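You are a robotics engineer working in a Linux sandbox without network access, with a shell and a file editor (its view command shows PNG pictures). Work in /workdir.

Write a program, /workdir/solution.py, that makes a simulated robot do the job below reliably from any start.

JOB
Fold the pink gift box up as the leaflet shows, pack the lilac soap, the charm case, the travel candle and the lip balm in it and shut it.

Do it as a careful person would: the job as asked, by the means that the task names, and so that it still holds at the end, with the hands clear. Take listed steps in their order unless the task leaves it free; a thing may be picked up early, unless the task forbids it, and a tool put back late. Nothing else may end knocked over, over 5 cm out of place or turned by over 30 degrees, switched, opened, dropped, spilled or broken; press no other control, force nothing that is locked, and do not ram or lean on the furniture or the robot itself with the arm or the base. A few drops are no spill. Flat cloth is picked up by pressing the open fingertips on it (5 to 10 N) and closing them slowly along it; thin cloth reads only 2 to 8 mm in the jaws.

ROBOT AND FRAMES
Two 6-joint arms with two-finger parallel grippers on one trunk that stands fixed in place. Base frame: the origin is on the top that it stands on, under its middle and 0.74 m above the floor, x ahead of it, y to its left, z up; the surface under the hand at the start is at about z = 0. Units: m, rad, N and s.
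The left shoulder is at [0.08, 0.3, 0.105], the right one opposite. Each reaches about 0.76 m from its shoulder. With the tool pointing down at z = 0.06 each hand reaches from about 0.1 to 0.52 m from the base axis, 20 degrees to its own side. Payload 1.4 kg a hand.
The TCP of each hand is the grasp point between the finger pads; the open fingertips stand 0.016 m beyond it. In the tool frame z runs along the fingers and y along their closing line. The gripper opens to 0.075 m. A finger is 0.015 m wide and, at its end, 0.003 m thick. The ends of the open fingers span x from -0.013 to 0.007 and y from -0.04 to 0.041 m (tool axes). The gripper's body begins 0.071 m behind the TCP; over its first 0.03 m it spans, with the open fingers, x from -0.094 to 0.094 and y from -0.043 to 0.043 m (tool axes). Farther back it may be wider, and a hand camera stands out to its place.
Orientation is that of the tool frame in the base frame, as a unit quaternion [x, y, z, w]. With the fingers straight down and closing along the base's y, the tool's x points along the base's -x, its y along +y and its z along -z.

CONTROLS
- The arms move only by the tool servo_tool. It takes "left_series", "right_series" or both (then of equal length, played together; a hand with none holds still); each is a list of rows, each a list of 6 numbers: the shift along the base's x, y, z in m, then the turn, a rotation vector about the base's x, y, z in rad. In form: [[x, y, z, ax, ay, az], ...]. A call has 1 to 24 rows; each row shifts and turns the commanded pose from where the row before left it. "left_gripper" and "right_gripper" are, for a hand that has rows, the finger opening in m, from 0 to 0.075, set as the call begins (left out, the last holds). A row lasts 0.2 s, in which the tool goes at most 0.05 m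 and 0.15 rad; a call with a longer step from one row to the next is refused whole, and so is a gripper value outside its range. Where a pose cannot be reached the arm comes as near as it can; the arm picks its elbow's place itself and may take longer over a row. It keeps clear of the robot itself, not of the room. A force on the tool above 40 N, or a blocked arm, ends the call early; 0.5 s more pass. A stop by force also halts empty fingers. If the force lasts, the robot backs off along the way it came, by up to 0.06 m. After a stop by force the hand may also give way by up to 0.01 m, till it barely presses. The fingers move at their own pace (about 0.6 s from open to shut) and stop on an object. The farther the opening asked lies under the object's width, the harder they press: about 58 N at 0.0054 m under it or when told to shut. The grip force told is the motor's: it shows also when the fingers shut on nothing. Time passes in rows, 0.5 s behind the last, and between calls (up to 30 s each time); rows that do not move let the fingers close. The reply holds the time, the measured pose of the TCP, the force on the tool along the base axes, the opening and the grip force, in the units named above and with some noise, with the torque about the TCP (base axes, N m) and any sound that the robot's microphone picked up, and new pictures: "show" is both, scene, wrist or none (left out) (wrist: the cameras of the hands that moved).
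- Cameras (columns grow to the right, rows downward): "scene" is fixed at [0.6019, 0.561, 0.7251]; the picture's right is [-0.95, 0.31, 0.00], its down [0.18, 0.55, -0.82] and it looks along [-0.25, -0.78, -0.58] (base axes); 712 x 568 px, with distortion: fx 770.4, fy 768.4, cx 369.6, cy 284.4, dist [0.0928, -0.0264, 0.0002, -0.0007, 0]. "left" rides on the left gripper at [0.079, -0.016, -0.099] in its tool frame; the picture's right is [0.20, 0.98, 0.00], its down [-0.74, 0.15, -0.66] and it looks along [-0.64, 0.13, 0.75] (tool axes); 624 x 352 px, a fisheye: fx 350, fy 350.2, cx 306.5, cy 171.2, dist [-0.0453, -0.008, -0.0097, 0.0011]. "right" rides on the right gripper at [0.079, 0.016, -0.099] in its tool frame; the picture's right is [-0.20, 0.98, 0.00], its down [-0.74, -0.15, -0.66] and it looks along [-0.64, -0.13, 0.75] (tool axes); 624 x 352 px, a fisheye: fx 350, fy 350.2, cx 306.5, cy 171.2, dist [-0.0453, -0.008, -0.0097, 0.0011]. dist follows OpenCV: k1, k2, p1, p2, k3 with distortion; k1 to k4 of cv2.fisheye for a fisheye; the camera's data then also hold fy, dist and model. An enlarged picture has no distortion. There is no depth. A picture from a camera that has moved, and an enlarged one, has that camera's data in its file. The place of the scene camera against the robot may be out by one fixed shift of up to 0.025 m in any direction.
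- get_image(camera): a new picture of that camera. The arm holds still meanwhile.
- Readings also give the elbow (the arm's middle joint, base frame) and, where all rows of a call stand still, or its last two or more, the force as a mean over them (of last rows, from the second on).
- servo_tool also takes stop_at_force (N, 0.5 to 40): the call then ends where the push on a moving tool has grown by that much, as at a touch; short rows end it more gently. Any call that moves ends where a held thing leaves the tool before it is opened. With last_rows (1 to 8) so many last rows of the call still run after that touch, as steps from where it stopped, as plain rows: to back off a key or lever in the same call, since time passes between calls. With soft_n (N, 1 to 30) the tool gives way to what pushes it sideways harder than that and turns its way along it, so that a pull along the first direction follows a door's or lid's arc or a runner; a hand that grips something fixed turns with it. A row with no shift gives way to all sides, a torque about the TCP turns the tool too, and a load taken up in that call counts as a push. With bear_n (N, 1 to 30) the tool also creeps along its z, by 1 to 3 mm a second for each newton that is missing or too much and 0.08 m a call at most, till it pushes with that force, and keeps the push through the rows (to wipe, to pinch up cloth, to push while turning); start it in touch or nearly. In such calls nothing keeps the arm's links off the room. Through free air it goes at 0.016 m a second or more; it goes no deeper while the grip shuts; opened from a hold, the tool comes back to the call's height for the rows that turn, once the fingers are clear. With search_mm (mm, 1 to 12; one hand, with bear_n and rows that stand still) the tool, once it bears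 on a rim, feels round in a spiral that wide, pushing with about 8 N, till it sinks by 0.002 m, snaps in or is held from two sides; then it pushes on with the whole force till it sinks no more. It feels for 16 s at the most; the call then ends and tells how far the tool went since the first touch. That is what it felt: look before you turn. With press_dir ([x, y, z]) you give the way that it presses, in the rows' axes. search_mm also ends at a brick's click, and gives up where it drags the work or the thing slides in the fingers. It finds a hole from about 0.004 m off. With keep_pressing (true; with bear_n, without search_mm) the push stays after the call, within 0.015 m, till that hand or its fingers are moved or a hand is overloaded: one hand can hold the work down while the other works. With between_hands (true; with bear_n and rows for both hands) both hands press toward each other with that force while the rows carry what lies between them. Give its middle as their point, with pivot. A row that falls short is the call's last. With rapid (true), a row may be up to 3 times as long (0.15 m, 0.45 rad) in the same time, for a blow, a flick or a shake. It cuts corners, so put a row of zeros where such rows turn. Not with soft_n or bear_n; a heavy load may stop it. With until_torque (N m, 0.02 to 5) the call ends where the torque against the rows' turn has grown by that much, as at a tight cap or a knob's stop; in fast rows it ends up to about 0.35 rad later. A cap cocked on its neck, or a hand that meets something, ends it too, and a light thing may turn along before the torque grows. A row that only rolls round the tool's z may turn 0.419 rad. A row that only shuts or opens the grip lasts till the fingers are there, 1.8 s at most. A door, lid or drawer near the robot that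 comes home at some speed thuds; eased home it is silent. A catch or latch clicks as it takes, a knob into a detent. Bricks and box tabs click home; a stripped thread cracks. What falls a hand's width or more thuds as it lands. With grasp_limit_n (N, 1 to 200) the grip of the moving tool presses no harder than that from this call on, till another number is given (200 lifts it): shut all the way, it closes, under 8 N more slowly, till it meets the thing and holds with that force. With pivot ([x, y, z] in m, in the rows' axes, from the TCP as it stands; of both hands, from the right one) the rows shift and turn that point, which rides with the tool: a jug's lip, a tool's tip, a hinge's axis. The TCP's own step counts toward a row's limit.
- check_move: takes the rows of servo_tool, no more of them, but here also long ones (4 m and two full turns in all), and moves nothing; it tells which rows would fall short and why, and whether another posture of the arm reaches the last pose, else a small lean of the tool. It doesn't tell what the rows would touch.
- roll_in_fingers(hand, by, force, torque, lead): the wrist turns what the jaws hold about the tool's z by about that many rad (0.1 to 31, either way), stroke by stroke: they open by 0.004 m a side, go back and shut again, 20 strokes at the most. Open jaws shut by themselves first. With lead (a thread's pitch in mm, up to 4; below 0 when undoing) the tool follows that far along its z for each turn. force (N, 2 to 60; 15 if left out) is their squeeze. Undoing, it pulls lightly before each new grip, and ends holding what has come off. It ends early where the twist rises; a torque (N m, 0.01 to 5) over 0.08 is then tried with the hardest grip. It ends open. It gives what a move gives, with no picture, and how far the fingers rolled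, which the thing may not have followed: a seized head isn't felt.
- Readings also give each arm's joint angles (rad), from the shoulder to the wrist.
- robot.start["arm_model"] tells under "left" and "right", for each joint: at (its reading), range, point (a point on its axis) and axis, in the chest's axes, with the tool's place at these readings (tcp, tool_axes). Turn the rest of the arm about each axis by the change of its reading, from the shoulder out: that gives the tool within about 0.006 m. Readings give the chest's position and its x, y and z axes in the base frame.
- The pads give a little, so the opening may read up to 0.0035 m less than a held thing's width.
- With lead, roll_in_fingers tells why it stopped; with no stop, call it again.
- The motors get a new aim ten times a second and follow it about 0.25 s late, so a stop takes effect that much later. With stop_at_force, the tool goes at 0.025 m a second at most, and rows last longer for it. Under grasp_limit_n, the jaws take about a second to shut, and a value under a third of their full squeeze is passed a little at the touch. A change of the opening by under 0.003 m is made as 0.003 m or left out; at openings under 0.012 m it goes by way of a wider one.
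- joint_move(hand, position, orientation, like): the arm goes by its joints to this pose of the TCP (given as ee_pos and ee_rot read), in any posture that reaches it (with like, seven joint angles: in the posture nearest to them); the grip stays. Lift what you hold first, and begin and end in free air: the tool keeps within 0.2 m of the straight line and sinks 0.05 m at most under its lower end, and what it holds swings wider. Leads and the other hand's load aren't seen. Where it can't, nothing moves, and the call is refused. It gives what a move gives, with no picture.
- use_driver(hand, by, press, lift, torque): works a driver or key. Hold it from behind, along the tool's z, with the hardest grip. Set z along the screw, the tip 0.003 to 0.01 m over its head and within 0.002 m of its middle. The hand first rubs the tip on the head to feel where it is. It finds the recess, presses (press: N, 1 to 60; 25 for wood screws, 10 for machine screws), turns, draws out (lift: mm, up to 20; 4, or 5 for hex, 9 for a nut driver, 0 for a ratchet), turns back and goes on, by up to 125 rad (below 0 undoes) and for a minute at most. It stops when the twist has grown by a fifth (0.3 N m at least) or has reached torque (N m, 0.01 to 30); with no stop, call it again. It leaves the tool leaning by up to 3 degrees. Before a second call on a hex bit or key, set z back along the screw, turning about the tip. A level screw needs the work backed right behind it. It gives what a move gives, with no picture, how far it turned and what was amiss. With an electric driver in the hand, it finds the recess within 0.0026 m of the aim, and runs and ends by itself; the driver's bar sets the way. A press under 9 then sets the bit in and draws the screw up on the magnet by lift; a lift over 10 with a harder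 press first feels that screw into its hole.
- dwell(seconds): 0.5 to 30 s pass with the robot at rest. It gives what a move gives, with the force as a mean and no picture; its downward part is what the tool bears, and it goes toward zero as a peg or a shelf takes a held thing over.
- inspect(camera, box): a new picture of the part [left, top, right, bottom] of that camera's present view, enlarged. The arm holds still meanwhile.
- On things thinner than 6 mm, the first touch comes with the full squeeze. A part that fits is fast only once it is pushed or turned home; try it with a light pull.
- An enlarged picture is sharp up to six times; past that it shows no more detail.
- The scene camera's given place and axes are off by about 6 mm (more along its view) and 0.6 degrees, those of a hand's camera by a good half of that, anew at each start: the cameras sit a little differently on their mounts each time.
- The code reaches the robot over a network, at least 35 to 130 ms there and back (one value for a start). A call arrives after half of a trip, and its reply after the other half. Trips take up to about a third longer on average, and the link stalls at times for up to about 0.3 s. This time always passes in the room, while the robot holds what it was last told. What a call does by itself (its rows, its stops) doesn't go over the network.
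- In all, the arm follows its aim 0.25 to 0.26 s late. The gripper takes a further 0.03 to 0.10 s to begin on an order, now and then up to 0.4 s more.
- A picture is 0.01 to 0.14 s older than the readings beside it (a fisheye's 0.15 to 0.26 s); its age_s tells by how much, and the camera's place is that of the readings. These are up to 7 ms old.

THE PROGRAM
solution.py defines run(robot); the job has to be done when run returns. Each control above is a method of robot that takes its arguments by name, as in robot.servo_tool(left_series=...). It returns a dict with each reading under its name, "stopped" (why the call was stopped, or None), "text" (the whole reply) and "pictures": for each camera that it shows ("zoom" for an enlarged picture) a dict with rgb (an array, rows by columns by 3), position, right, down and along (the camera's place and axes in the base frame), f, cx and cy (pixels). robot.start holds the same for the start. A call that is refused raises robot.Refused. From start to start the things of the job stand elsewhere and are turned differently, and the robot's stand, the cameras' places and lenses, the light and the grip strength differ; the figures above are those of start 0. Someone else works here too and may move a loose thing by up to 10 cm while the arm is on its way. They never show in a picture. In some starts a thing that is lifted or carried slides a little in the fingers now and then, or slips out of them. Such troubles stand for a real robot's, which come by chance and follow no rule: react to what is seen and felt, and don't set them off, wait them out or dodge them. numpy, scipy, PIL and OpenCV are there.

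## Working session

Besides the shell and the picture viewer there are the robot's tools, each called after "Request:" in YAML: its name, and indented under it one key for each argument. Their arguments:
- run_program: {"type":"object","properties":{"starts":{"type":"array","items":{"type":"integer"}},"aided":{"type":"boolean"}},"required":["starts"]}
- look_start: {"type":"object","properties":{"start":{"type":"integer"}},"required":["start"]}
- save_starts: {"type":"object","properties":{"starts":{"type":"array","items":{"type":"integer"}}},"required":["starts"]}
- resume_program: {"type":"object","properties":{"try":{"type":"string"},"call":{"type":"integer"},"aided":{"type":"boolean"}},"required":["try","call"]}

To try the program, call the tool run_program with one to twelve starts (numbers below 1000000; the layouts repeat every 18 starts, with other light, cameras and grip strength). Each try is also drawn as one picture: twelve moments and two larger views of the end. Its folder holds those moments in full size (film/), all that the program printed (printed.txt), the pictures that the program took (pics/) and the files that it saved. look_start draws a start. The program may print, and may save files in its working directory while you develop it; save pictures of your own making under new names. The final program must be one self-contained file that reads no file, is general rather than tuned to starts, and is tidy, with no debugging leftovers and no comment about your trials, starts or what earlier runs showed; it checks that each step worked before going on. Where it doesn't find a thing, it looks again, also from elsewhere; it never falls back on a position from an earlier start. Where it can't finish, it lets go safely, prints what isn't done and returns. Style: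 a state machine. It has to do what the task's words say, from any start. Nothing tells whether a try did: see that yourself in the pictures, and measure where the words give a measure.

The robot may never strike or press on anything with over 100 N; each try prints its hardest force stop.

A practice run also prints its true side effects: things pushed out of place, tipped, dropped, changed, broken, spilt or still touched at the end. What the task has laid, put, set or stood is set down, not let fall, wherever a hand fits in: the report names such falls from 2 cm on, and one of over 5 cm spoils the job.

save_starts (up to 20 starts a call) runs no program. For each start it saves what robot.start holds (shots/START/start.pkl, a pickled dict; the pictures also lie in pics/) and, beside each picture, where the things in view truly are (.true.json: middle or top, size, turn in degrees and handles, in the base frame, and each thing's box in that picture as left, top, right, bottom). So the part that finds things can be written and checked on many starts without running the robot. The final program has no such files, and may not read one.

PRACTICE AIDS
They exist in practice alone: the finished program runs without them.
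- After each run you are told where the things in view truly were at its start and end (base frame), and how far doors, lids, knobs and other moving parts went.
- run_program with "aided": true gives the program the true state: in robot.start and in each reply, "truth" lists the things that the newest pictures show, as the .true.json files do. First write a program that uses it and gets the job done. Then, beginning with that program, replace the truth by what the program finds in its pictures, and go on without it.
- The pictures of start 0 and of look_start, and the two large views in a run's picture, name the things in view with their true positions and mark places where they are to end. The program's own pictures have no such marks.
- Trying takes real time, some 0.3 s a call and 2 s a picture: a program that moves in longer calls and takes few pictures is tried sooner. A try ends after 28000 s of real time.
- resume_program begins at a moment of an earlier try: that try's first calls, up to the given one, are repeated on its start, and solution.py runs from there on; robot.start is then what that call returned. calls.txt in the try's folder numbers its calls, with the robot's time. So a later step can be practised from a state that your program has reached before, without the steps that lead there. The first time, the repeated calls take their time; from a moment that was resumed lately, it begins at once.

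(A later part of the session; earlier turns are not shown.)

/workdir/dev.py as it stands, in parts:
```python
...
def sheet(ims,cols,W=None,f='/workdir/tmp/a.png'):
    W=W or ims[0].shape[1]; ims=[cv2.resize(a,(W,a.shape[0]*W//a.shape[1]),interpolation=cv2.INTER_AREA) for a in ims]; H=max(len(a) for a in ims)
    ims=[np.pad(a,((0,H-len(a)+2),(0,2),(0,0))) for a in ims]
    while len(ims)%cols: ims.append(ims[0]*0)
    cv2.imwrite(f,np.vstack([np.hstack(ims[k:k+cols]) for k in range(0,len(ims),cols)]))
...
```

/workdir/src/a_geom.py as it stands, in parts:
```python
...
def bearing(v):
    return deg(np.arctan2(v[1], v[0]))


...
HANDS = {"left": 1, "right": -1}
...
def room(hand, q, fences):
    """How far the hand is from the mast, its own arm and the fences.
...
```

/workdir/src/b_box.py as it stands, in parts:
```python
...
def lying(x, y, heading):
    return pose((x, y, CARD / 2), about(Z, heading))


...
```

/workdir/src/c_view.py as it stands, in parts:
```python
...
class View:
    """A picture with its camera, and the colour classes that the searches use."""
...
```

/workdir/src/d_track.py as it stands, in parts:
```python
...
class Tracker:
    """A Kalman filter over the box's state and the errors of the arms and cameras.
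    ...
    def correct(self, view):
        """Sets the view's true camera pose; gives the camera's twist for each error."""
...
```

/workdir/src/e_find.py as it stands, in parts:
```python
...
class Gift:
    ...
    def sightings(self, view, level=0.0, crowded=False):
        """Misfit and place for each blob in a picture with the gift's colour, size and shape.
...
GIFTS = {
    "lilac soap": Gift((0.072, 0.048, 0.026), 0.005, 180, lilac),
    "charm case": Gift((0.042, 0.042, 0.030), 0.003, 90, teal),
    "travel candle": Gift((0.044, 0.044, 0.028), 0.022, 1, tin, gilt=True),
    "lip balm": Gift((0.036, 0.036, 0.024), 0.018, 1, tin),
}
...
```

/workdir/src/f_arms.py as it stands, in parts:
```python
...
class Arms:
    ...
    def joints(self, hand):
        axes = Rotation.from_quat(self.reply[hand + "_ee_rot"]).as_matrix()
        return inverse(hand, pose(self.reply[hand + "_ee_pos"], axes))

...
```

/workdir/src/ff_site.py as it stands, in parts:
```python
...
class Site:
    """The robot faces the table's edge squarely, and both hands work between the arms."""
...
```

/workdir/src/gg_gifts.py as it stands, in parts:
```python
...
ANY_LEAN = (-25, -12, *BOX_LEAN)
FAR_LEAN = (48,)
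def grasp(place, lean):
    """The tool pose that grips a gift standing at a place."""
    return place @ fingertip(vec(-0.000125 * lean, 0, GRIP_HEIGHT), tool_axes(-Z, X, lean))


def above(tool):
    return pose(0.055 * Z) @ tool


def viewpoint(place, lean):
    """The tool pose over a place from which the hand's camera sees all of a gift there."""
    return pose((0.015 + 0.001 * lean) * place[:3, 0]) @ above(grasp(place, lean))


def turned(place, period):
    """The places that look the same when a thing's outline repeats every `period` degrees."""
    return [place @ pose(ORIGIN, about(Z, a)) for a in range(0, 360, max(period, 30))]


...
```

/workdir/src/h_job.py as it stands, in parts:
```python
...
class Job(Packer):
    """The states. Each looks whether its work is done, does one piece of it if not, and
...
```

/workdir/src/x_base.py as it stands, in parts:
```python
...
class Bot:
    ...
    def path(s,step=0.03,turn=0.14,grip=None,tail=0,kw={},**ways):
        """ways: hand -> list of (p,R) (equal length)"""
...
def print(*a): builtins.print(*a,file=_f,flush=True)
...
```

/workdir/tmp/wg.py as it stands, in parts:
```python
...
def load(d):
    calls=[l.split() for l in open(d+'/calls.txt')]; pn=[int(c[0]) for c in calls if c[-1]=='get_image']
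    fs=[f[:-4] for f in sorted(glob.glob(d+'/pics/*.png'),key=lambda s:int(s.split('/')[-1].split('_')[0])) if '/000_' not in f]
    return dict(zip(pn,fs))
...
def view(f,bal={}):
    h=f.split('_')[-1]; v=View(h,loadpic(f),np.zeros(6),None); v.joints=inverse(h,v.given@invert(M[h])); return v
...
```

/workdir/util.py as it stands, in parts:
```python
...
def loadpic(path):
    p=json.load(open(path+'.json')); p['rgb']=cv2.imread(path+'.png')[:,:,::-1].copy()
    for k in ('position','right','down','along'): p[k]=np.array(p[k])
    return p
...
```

```bash
cd /workdir; cat src/g_bench.py; sed -n 400,555p src/h_job.py
```

```text
# ---------------------------------------------------------------- handling the box

def on(box, grip):
    return box.frames[grip[0]] @ grip[1]


def near(a, b, distance, angle):
    step = difference(a, b)
    return norm(step[:3]) < distance and norm(step[3:]) < rad(angle)


class Bench:
    """Looking at the box, holding it down, gripping its flaps and moving them."""

    def __init__(self, robot, site):
        self.robot, self.site, self.tracker = robot, site, Tracker()
        self.arms = Arms(robot, self.tracker, site.fences)
        self.grips, self.balance, self.rested, self.views = {}, {}, {}, []

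    @property
    def box(self):
        return self.tracker.box

    def picture(self, camera):
        joints = self.arms.joints(camera) if camera in HANDS else None
        view = View(camera, self.robot.get_image(camera=camera)["pictures"][camera], joints,
                    self.balance.get(camera))
        self.balance[camera] = view.balance
        self.tracker.correct(view)
        return view

    def glance(self, *hands, span=0.02, swing=6):
        """Fits the box to pictures from where the hands are; gives the pictures."""
        views = [self.picture(hand) for hand in hands]
        if self.tracker.observe(views, span, swing) < 0.25 and len(views) > 1:
            self.tracker.locate(views + [self.picture("scene")])
            if self.tracker.observe(views, span, swing) < 0.25:
                raise Trouble("the box is not to be seen")
        return views

    def look(self):
        """Looks at the box from above with both hands' cameras."""
        self.pose_arms({hand: self.site.lookout(hand, self.box) for hand in HANDS})
        self.views = self.glance(*HANDS, span=0.12, swing=40)
        self.rested = self.box.angles

    def clearance(self):
        return max(0.06, self.box.corners()[:, 2].max() + 0.025)

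    def pose_arms(self, postures):
        """Takes arms to their postures; one that is in the other's way goes first."""
        over = [hand for hand in postures if self.site.in_the_way(hand, self.arms.tool(hand))]
        for group in (over, [hand for hand in postures if hand not in over]):
            paths = {hand: self.arms.route(hand, postures[hand], self.clearance())
                     for hand in group if norm(self.arms.aim[hand] - postures[hand]) > 0}
            if paths:
                self.arms.play(paths, dict.fromkeys(paths, OPEN), 0.048, rest=1)

    def make_way(self, hand):
        """Takes the other hand, if it is idle, out of this one's way."""
        if OTHER[hand] not in self.grips:
            self.pose_arms({OTHER[hand]: self.site.stand_by[OTHER[hand]]})

    def rise(self, *hands, height=0.05):
        """Takes the load off the hands and lifts them straight up."""
        tools = {hand: self.arms.tool(hand) for hand in hands}
        self.arms.play({hand: [self.arms.nearest(hand, pose(share * height * Z) @ tool)
                               for share in (0, 0.5, 1)] for hand, tool in tools.items()},
                       may_slip=True)

    def drag(self, spots, place):
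        """Slides the blank to a place under shut fingers."""
        tilt, swing = (-12, 165) if len(spots) > 1 else (10, 105)
        axes = {hand: tool_axes(about(X, tilt * s) @ -Z, about(Z, swing * s) @ X, 10)
                for hand, s in HANDS.items()}
        self.rub(spots, place, lambda hand, box: axes[hand], 0, 6)

    def twirl(self, hand, spot, place):
        """Slides and turns the blank to a place under one hand's open fingers."""
        halfway = blend(self.box.place, place, 0.5)
        inward = shoulder(hand) - apply(halfway @ invert(self.box.place), spot)
        axes = halfway[:3, :3].T @ tool_axes(-Z, inward, 10)
        self.rub({hand: spot}, place, lambda _, box: box.place[:3, :3] @ axes, 0.07, 9)

    def rub(self, spots, place, axes, opening, force):
        """Presses fingertips on spots of the blank and moves them as it is to move."""
        def pressing(hand, point, box=self.box):
            return fingertip(point, axes(hand, box))

        self.arms.travel({hand: pressing(hand, spot + 0.025 * Z) for hand, spot in spots.items()},
                         dict.fromkeys(spots, opening), self.clearance())
        stages, paths = [self.box] + self.box.stages(self.box.placed(place)), {}
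        for hand, spot in spots.items():
            spot = spot + self.arms.lower(hand, pressing(hand, spot)) * Z
            points = [apply(box.place @ invert(self.box.place), spot) for box in stages]
            paths[hand] = [
                self.arms.solve(hand, pressing(hand, end, box),
                                force * (0.55 * (end - start) / (norm(end - start) + 1e-3) - Z))
                for start, end, box in zip([spot] + points, points, stages)]
        self.tracker.expect(stages[-1])
        self.arms.play(paths, pace=0.018)
        self.rise(*spots, height=0.03)

    def reachable(self, hand, grip, box, angles, margin):
        """The box with the gripped flap at the first of these angles that the hand can follow."""
        for angle in angles:
            if self.arms.ease(hand, on(box.folded({grip[0]: angle}), grip)) > margin:
                return box.folded({grip[0]: angle})
        raise Trouble(f"the {grip[0]} is out of reach")

    def slide_on(self, grips, shape, run_in=0.04, sink=0.0):
        """Slides open jaws over the edges of low flaps, as they lie in `shape`."""
        tools = {hand: pose(-sink * Z) @ on(shape, grip) for hand, grip in grips.items()}
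        ready = {hand: pose(run_in * shape.place[:3, :3] @ PANELS[grips[hand][0]].outward) @ tool
                 for hand, tool in tools.items()}
        self.arms.travel(ready, dict.fromkeys(grips, 0.044), self.clearance())
        self.arms.settle(ready)
        self.arms.play({hand: self.arms.line(hand, tool) for hand, tool in tools.items()},
                       pace=0.02)

    def take(self, hand, grip, opening=0.04, shape=None):
        """Grips a raised flap, coming along the fingers; the jaws turn it as it is in `shape`."""
        shape = shape or self.box
        tool = pose(on(self.box, grip)[:3, 3], on(shape, grip)[:3, :3])
        self.make_way(hand)
        self.arms.travel({hand: tool @ pose(-0.045 * Z)}, {hand: opening}, self.clearance())
        self.arms.settle({hand: tool @ pose(-0.045 * Z)})
        self.arms.move(hand, tool)
        self.clamp({hand: grip}, shape)

    def clamp(self, grips, shape):
        """Shuts the jaws on flaps, and checks that there is card between them."""
        self.grips.update(grips)
        self.arms.play({hand: [self.arms.solve(hand, on(shape, grip))]
                        for hand, grip in grips.items()}, dict.fromkeys(grips, 0), rest=2)
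        self.check_grips()
        self.tracker.expect(shape)

    def check_grips(self):
        for hand, (name, _) in self.grips.items():
            if not 0.001 < self.arms.width(hand) < 0.014:
                raise Trouble(f"the jaws do not hold the {name} panel")

    def guide(self, *goals, **loads):
        """Takes the box through these states by the flaps that the hands hold.

        A hand's load is a panel and a force along that panel's normal.
        """
        stages = [box for start, goal in zip((self.box, *goals), goals)
                  for box in start.stages(goal)]
        paths = {}
        for hand, grip in self.grips.items():
            name, force = loads.get(hand, ("base", 0))
            paths[hand] = [self.arms.solve(hand, on(box, grip), force * box.frames[name][:3, 2])
                           for box in stages]
        self.arms.play(paths)
        self.tracker.expect(goals[-1])
        self.check_grips()

    def release(self, hand, opening=0.04):
        """Takes the load off the jaws, opens them and draws them off the flap."""
        name, _ = self.grips.pop(hand, (None, None))
        self.arms.play({hand: [self.arms.joints(hand)]}, may_slip=True)
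        self.arms.grip({hand: opening})
        tool = self.arms.tool(hand)
        # Drawn off an upright side wall at a slant, a finger would catch the ear.
        away = Z if name in SIDES.values() and self.box.angles[name] > 85 else -tool[:3, 2]
        self.arms.play({hand: [self.arms.nearest(hand, pose(way * away) @ tool)
                               for way in (0.02, 0.04)]}, may_slip=True)

    def shift_box(self, place, grips, distance=1, angle=180):
        """Unless the box is near enough to a place, moves it toward there; tells whether it did.

        It goes as far as the best of these wall grips allows. A side is held nearly upright.
        """
        if near(self.box.place, place, *np.minimum(self.site.leeway, (distance, angle))):
            return False
        sides = {name: self.box.angles[name] for name, _ in grips if name in CREASES}
        held = self.box.folded({name: np.clip(80, rest, rest + 28) for name, rest in sides.items()})
        upright = self.box.folded({name: max(80, rest) for name, rest in sides.items()})
        stages = [held] + self.site.way(upright, place)

        def eases(hand, grip):
            hover = self.arms.ease(hand, on(held, grip) @ pose(-0.06 * Z))
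            return np.minimum.accumulate([min(hover, self.arms.ease(hand, on(box, grip)))
                                          for box in stages])

        options = [(eases(hand, grip), hand, grip) for hand in self.site.hands for grip in grips]
        margin = 0.12 if any(min(ease[:3]) > 0.12 for ease, *_ in options) else 0.02
        ease, hand, grip = max(options, key=lambda option: (np.sum(option[0] > margin),
                                                            np.sum(np.maximum(option[0], 0))))
        count = np.sum(ease > margin)
        if count < 2:
            raise Trouble("no hand can move the box")
        opening = np.interp(sides.get(grip[0], 90), (45, 80), (0.04, 0.024))
        self.take(hand, grip, opening, held)
        self.guide(*[box.raised(0.002) for box in stages[:count]], stages[count - 1])
        self.arms.settle({hand: on(self.box, grip)})
        self.release(hand, opening)
        self.tracker.expect(self.box.folded(sides))
        self.look()
        return True


        self.take(holder, wall)
        self.guide(flat.raised(0.003),
                   flat.placed(flat.place @ motion(vec(0, 0, 0, 0, rad(6), 0), 0.068 * X)))
        self.slide_on({hand: edge}, self.box.folded({"tuck": 20}))
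        self.guide(flat)
        self.clamp({hand: edge}, flat.folded({"tuck": 25, "back": 4}))
        flat = flat.placed(self.site.tucking)
        lifted = self.reachable(hand, edge, flat.folded({"lid": 8, "back": 64}),
                                range(30, -10, -5), 0)
        self.guide(flat.folded({"tuck": 95, "back": 1}), lifted)
        self.guide(flat.folded({"tuck": 48, "lid": 2, "back": 22}))
        self.release(hand)
        self.release(holder)
        self.tracker.expect(flat.folded({"tuck": 44, "lid": 1, "back": 17}), ["back", "tuck"],
                            [{"lid": 19, "back": 3}])
        self.look()
        return "fold_tuck"

    def fold_wing(self):
        due = [name for name in WINGS if self.box.angles[name] < 50]
        if not due:
            return "crease_wings"
        name, s, hand, station = self.next_flap(due)
        if self.shift_box(station, WALL_GRIPS, 0.03, 10):
            return "fold_wing"
        grips = {hand: edge_grip(name, 0.028, X, -0.015, 20)}
        shape = self.box.folded({name: max(20, self.box.angles[name])})
        self.make_way(hand)
        self.slide_on(grips, shape, sink=0.006)
        self.clamp(grips, shape)
        self.guide(shape.placed(moved(station, -0.02, 0, 12 * s)).folded({name: 135}))
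        self.guide(shape.placed(station).folded({name: 75}))
        self.release(hand)
        self.tracker.expect(self.box.folded({name: 67}), [name])
        self.look()
        return "fold_wing"

    def crease_wings(self):
        """Both hands iron the wings flat on the lid, so that they spring back to upright."""
        if min(self.box.angles[name] for name in WINGS) > 82:
            return "pack"
        if self.shift_box(self.site.ironing, WALL_GRIPS, 0.04, 12):
            return "crease_wings"
        opening, flat = 0.036, self.box.folded({"back": 0, "lid": 0})

        def finger(hand, box, inward, height):
            spot = vec(-0.181, -HANDS[hand] * (0.087 - inward), height)
            axes = box.place[:3, :3] @ about(X, 22 * HANDS[hand]) @ tool_axes(-Z, X, 10)
            return fingertip(apply(box.frames["lid"], spot), axes, HANDS[hand] * opening / 2)

        self.arms.travel({hand: finger(hand, self.box, -0.032, 0.06) for hand in HANDS},
                         dict.fromkeys(HANDS, opening), self.clearance())
        for *where, squeeze, load in (
                (self.box, -0.028, 0.021, 0, 0), (self.box, -0.003, 0.021, 1.8, 0),
                (flat, 0, 0.021, 2, 0), (flat, 0.01, 0.017, 4.5, 2), (flat, 0.025, 0, 4, 7)):
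            self.arms.play({hand: [self.arms.solve(hand, finger(hand, *where),
                                                   squeeze * s * flat.place[:3, 1] - load * Z)]
                            for hand, s in HANDS.items()}, pace=0.015)
        self.rise(*HANDS, height=0.07)
        self.tracker.expect(self.box.folded(dict.fromkeys(WINGS, 89)), WINGS)
        self.look()
        return "crease_wings"

    def pack(self):
        if self.shift_box(self.site.packing, WALL_GRIPS, 0.035, 10):
            return "pack"
        self.gifts = {name: place for name, place in self.gifts.items() if not self.by_box(place)}
        self.note_gifts(self.views, GIFTS, in_box=True)
        self.seek(GIFTS)
        if all(self.lies_in(name, FLOOR) for name in GIFTS):
            self.packed = list(GIFTS)
            return "raise_lid"
        self.packed = [name for name in GIFTS if self.lies_in(name, ZONES[name])]
        due = [name for name in GIFTS if name not in self.packed]
        targets = turned(self.box.place @ lying(*SLOTS[due[0]]), 180)
        if self.plan(due[0], targets, BOX_LEAN)[0] < 0.02:
            self.park(due[0])
        else:
            self.carry(due[0], targets, BOX_LEAN)
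        self.tracker.expect(self.box)
        self.look()
        return "pack"

    def lies_in(self, name, zone):
        outline = apply(invert(self.box.place) @ self.gifts[name], GIFTS[name].rings[1])[:, :2]
        excess = max((zone[0] - outline).max(), (outline - zone[1]).max())
        return excess < (0.003 if name in self.packed else 0)

    def poke(self, hand, point, pitch, force=ORIGIN, opening=0.0):
        """Joint aims for the lower fingertip at a point; each hand has its own end of the box."""
        along = vec(-HANDS[hand] * np.cos(rad(pitch)), 0, -np.sin(rad(pitch)))
        axes = about(Z, self.site.slants[hand]) @ tool_axes(along, Y, 12)
        tool = fingertip(point, axes, HANDS[hand] * opening / 2)
        return self.arms.solve(hand, self.box.place @ tool, self.box.place[:3, :3] @ force)

    def raise_lid(self):
        """The right fingertip swings back wall and lid up; the left hand steadies the box."""
        def push(back, lid, pitch, radius):
            frame = Box(np.eye(4), {"back": back, "lid": lid}).frames["lid"]
            return self.poke("right", apply(frame, vec(-0.109 - radius, 0, -CARD)), pitch,
                             0.14 / max(radius, 0.04) * frame[:3, 2])

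        def lead(*points):
            self.arms.play({"left": [self.poke("left", vec(x, 0, z), pitch)
                                     for x, z, pitch in points]}, {"left": 0}, rest=1)

        if self.shift_box(self.site.closing, WALL_GRIPS):
            return "raise_lid"
        self.take("left", front_grip(Y), 0.022)
        self.guide(self.box.placed(self.site.closing))
        self.pose_arms({"right": self.site.lookout("right", self.box)})
        self.glance("right")
        under = [self.poke("right", vec(x, 0, 0.012), 25) for x in (-0.28, -0.24, -0.2)]
        self.arms.play({"right": self.arms.route("right", under[0], self.clearance())},
                       {"right": 0}, 0.048)
        lid = self.box.angles["lid"]
        if lid < 15:
            self.arms.play({"right": under + [push(back, 5, 18, 0.085)
                                              for back in (20, 35, 50, 65, 80, 90)]}, pace=0.025)
            self.arms.play({"right": [push(70, 0, 18, 0.085)]})
            swing = [push(90, *step) for step in (
                (5, 18, 0.09), (20, 25, 0.09), (35, 35, 0.085), (50, 45, 0.08))]
        else:
            # A creased lid gives way before the back wall does, so the push begins low down.
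            swing = under + [push(*step) for step in (
                (45, lid, 18, 0.024), (60, lid + 5, 18, 0.022), (75, lid + 10, 25, 0.022),
                (88, 50, 35, 0.022), (88, 52, 42, 0.055))]
        self.release("left", 0.022)
        self.arms.play({"left": [self.poke("left", vec(0.1, 0, 0.07), 65)]})
        lead((0.1, 0.04, 40), (0.068, 0.028, 35))
        # A slanting finger meets the lid sooner.
        swing.append(push(90, 60 + self.site.slants["right"] / 6, 50, 0.075))
        self.arms.play({"right": swing}, pace=0.02)
        lead((0.115, 0.05, 40), (0.115, 0.13, 55))
        self.tracker.expect(self.box.folded({"back": 91, "lid": 55}))
        return "tuck_in"

    def lid_angle(self):
        """How far the lid is over the box, told by its flap's edge against the dark inside."""
        view, angles = self.picture("left"), np.arange(45, 71, 0.5)
        edge = np.linspace((-0.267, -0.05, -CARD / 2), (-0.267, 0.05, -CARD / 2), 25)

        def contrast(lid):
            tuck = np.clip(self.box.angles["tuck"], 42, 65)
            frame = self.box.folded({"back": 91, "lid": lid - 3, "tuck": tuck}).frames["tuck"]
            flap, beyond = view.read(view.light, view.project(
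                apply(frame, np.array([edge + 0.002 * X, edge - 0.002 * X]))))
            return np.sum((flap - beyond) / (flap + beyond + 20))

        self.tracker.expect(self.box.folded({"lid": max(angles, key=contrast)}))
        share, lid = self.tracker.fit(view, self.box), max(angles, key=contrast)
        if share < 0.25 or contrast(lid) < 3:
            raise Trouble("the lid is not over the box")
        return lid

    def tuck_in(self):
```

```bash
cd /workdir; grep -n "^def room" -A32 src/*.py | cut -d- -f3- ; cat > tmp/r113.py <<'EOF'
import sys; sys.path.insert(0,'/workdir/tmp')
from wg import *
P=load('/workdir/runs/085_start113')
for n in sorted(P):
    if n>58: break
    f=P[n]
    if f.endswith('scene'): v=View('scene',loadpic(f))
    else: v=view(f); Tracker().correct(v)
    s=GIFTS['charm case'].sightings(v,0,False)
    print(n,v.name,[(round(m,4),p[:2,3].round(3),round(bearing(p[:,0]))) for m,p in s])
class A(Arms):
    def __init__(s,t,f): s.tracker=t; s.fences=f
j=Job.__new__(Job); j.site=Site(); j.tracker=Tracker(); j.arms=A(j.tracker,j.site.fences); j.misses=[]
for x,y,a in ((0.014,0.126,166),(-0.029,0.168,163)):
  print(x,y,a)
  for hand in HANDS:
    for pl in turned(lying(x,y,a),180):
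      o=[]
      for lean in (-40,)+ANY_LEAN+FAR_LEAN:
        tool=grasp(pl,lean); qs=[j.tracker.joints(hand,t) for t in (tool,above(tool),viewpoint(pl,lean))]
        o.append('%d: s%.2f r%.3f f%.3f'%(lean,min(map(slack,qs)),min(room(hand,q,[]) for q in qs),min(room(hand,q,j.site.fences) for q in qs)))
      print(hand,round(bearing(pl[:,0])),' | '.join(o))
EOF
python3 tmp/r113.py; grep -n "GIFTS = " -A12 src/e_find.py
```

```text
src/a_geom.py:144:def room(hand, q, fences):
    """How far the hand is from the mast, its own arm and the fences.

    A fence has a row for each of its faces: the normal and the offset.
    """
    foot = shoulder(hand) * (1, 1, 0)
    top = shoulder(hand) + turn(q[0] * Z) @ (0.02 * X)
    elbow = top + turn(q[0] * Z) @ turn(q[1] * Y) @ (0.264 * Z)
    balls = apply(forward(hand, q)[0], HAND_BALLS[:, :3])
    posts = [(0.042 * X, vec(-0.167, 0, 0.45), 0.017), (ORIGIN, 0.006 * Z, 0.057),
             (foot - 0.063 * Y, foot + 0.063 * Y, 0.061), (top, elbow, 0.04)]
    gaps = [norm(np.linspace(start, end, 16)[:, None] - balls, axis=2) - radius
            for start, end, radius in posts]
    gaps += [(balls @ fence[:, :3].T + fence[:, 3]).max(axis=1) for fence in fences]
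    return (np.vstack(gaps) - HAND_BALLS[:, 3]).min()


def fingertip(point, axes, offset=0.0):
    """The tool pose that has a fingertip, so far along the closing line, at a point."""
    return pose(point - axes @ vec(0, offset, TIP), axes)


4 scene [(np.float64(0.0099), array([0.007, 0.146]), 75)]
5 left [(np.float64(0.03), array([0.053, 0.153]), 78)]
7 left [(np.float64(0.046), array([0.034, 0.186]), 72)]
9 left [(np.float64(0.0425), array([-0.004,  0.204]), 66)]
11 left []
13 right []
17 left [(np.float64(0.0364), array([0.048, 0.112]), 72)]
36 left []
39 right []
44 scene [(np.float64(0.0238), array([-0.036,  0.19 ]), 72)]
45 left [(np.float64(0.032), array([0.015, 0.194]), 75)]
47 left [(np.float64(0.0341), array([-0.006,  0.228]), 81)]
49 left []
51 left []
53 right []
57 scene [(np.float64(0.0238), array([-0.036,  0.19 ]), 72)]
58 left [(np.float64(0.0324), array([0.015, 0.194]), 75)]
0.014 0.126 166
left 166 -40: s0.21 r0.010 f0.010 | -25: s0.30 r0.013 f0.013 | -12: s0.34 r0.013 f0.013 | 0: s0.34 r0.012 f0.012 | 12: s0.29 r0.012 f-0.013 | 26: s0.03 r0.012 f-0.052 | 40: s-0.29 r0.011 f-0.093 | 48: s-0.45 r0.011 f-0.114
left -14 -40: s-0.00 r0.011 f-0.083 | -25: s0.15 r0.012 f-0.051 | -12: s0.34 r0.012 f-0.032 | 0: s0.34 r0.012 f-0.013 | 12: s0.30 r0.013 f0.008 | 26: s0.05 r0.013 f0.013 | 40: s-0.27 r0.009 f0.009 | 48: s-0.44 r0.006 f0.006
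right 166 -40: s0.46 r0.015 f0.015 | -25: s0.40 r0.019 f0.019 | -12: s0.31 r0.022 f0.022 | 0: s0.20 r0.022 f0.016 | 12: s0.05 r0.022 f-0.013 | 26: s-0.26 r0.022 f-0.052 | 40: s-0.61 r0.022 f-0.090 | 48: s-0.71 r0.016 f-0.106
right -14 -40: s-0.53 r0.019 f-0.083 | -25: s-0.34 r0.022 f-0.051 | -12: s-0.01 r0.022 f-0.032 | 0: s0.14 r0.022 f-0.013 | 12: s0.26 r0.021 f0.008 | 26: s0.34 r0.018 f0.018 | 40: s0.35 r0.015 f0.015 | 48: s0.32 r0.013 f0.013
-0.029 0.168 163
left 163 -40: s0.25 r-0.029 f-0.029 | -25: s0.30 r-0.018 f-0.018 | -12: s0.31 r-0.005 f-0.005 | 0: s0.29 r0.007 f-0.020 | 12: s0.07 r0.013 f-0.049 | 26: s-0.25 r0.012 f-0.088 | 40: s-0.51 r0.011 f-0.128 | 48: s-0.63 r0.010 f-0.149
left -17 -40: s-0.25 r0.011 f-0.119 | -25: s-0.13 r0.012 f-0.089 | -12: s0.02 r0.013 f-0.071 | 0: s0.18 r0.015 f-0.051 | 12: s0.30 r0.014 f-0.031 | 26: s0.21 r0.003 f-0.007 | 40: s-0.15 r-0.008 f-0.008 | 48: s-0.36 r-0.015 f-0.015
right 163 -40: s0.26 r0.023 f-0.008 | -25: s0.21 r0.028 f-0.007 | -12: s0.15 r0.036 f-0.005 | 0: s0.06 r0.045 f-0.020 | 12: s-0.33 r0.055 f-0.049 | 26: s-0.46 r0.040 f-0.085 | 40: s-0.62 r0.022 f-0.114 | 48: s-0.72 r0.016 f-0.126
right -17 -40: s-0.54 r0.005 f-0.101 | -25: s-0.39 r0.029 f-0.082 | -12: s-0.30 r0.052 f-0.069 | 0: s-0.26 r0.064 f-0.051 | 12: s0.09 r0.057 f-0.031 | 26: s0.34 r0.049 f-0.007 | 40: s0.46 r0.041 f-0.008 | 48: s0.50 r0.036 f-0.009
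80:GIFTS = {
81-    "lilac soap": Gift((0.072, 0.048, 0.026), 0.005, 180, lilac),
82-    "charm case": Gift((0.042, 0.042, 0.030), 0.003, 90, teal),
83-    "travel candle": Gift((0.044, 0.044, 0.028), 0.022, 1, tin, gilt=True),
84-    "lip balm": Gift((0.036, 0.036, 0.024), 0.018, 1, tin),
85-}
86-
87-
88-def bare_table(views):
89-    """Which of the cells a hand's camera has seen as bare table top."""
90-    bare = np.zeros(CELLS.shape[:2], bool)
91-    for view in views:
92-        bare |= ((view.read(view.table.astype(np.float32), view.project(CELLS)) > 0.5)
```

```bash
cd /workdir; cat > tmp/r115.py <<'EOF'
import sys; sys.path.insert(0,'/workdir/tmp')
from wg import *
P=load('/workdir/runs/085_start115'); ns=[n for n in sorted(P) if n>=535]
print([(n,P[n].split('_')[-1][0]) for n in ns])
ims=[]
for n in ns[:16]:
    im=cv2.imread(P[n]+'.png'); cv2.putText(im,str(n)+P[n].split('_')[-1],(5,25),0,0.8,(0,255,255),2); ims.append(im)
sheet(ims,4,480)
EOF
python3 tmp/r115.py; sed -n 535,600p runs/085_start115/calls.txt | tr '\n' ';'; ls runs/085_start115/film
```

```text
[(543, 'r'), (554, 'l'), (572, 'l'), (573, 'r'), (581, 'r'), (590, 'l'), (609, 'l'), (610, 'r'), (618, 'r'), (627, 'l'), (646, 'l'), (647, 'r'), (654, 'r'), (663, 'l'), (682, 'l'), (683, 'r'), (690, 'r'), (699, 'l'), (718, 'l'), (719, 'r'), (726, 'r'), (735, 'l'), (754, 'l'), (755, 'r'), (763, 'r'), (772, 'l'), (791, 'l'), (792, 'r'), (799, 'r'), (808, 'l'), (827, 'l'), (828, 'r'), (835, 'r'), (844, 'l'), (863, 'l'), (864, 'r'), (871, 'r'), (880, 'l'), (899, 'l'), (900, 'r'), (908, 'r'), (917, 'l'), (921, 'l'), (922, 'r'), (930, 'r'), (939, 'l'), (957, 'l'), (958, 'r')]
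535 900.7 s servo_tool;536 904.3 s servo_tool;537 905.1 s servo_tool;538 905.9 s servo_tool;539 907.1 s servo_tool;540 908.5 s servo_tool;541 909.3 s servo_tool;542 913.2 s servo_tool;543 913.2 s get_image;544 917.6 s servo_tool;545 921.4 s servo_tool;546 922.6 s servo_tool;547 923.5 s servo_tool;548 924.5 s servo_tool;549 925.5 s servo_tool;550 926.9 s servo_tool;551 928.9 s servo_tool;552 931.5 s servo_tool;553 933.5 s servo_tool;554 933.6 s get_image;555 936.0 s servo_tool;556 938.6 s servo_tool;557 939.6 s servo_tool;558 940.5 s servo_tool;559 941.3 s servo_tool;560 942.3 s servo_tool;561 943.5 s servo_tool;562 944.5 s servo_tool;563 945.7 s servo_tool;564 946.5 s servo_tool;565 947.8 s servo_tool;566 949.2 s servo_tool;567 950.0 s servo_tool;568 950.8 s servo_tool;569 951.8 s servo_tool;570 955.4 s servo_tool;571 958.6 s servo_tool;572 958.7 s get_image;573 958.8 s get_image;574 964.9 s servo_tool;575 969.2 s servo_tool;576 970.0 s servo_tool;577 971.2 s servo_tool;578 972.6 s servo_tool;579 973.4 s servo_tool;580 977.8 s servo_tool;581 977.9 s get_image;582 983.0 s servo_tool;583 983.8 s servo_tool;584 984.8 s servo_tool;585 985.8 s servo_tool;586 987.2 s servo_tool;587 989.2 s servo_tool;588 994.3 s servo_tool;589 996.3 s servo_tool;590 996.4 s get_image;591 998.5 s servo_tool;592 1001.3 s servo_tool;593 1002.3 s servo_tool;594 1003.3 s servo_tool;595 1004.1 s servo_tool;596 1005.1 s servo_tool;597 1006.3 s servo_tool;598 1007.3 s servo_tool;599 1009.1 s servo_tool;600 1009.9 s servo_tool;00_0s.png
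01_45s.png
02_102s.png
03_155s.png
04_250s.png
05_394s.png
06_601s.png
07_761s.png
08_940s.png
09_1097s.png
10_1357s.png
11_1643s.png
```

View /workdir/tmp/a.png

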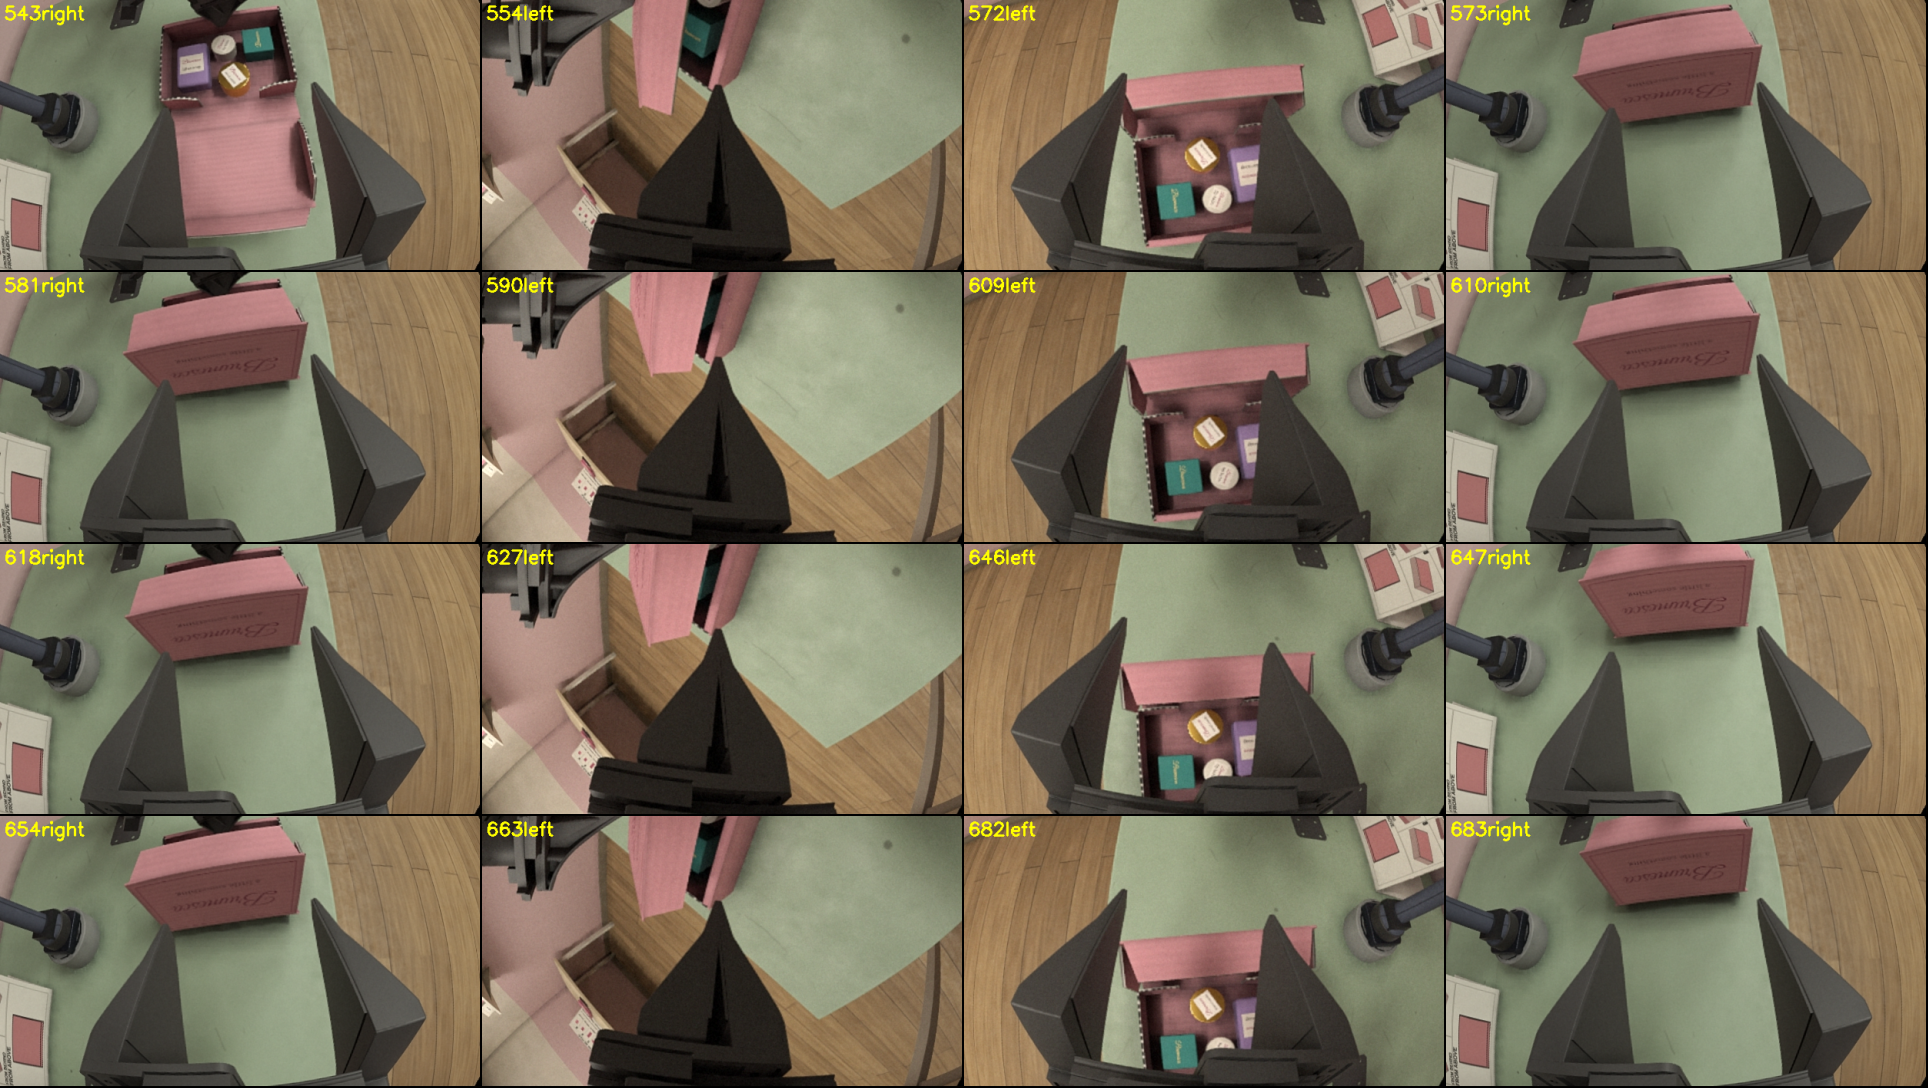

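```bash
cd /workdir; cat > tmp/r115b.py <<'EOF'
import sys; sys.path.insert(0,'/workdir/tmp')
from wg import *
d='/workdir/runs/085_start115/'
ims=[cv2.resize(cv2.imread(d+'film/'+f),None,fx=1.35,fy=1.35,interpolation=cv2.INTER_CUBIC) for f in ('08_940s.png','09_1097s.png','10_1357s.png','11_1643s.png')]
print(ims[0].shape)
sheet(ims,2)
EOF
python3 tmp/r115b.py; awk '$2>1090 && $2<1104 || $2>1350 && $2<1362' runs/085_start115/calls.txt | tr '\n' ';'
```

```text
(540, 864, 3)
```

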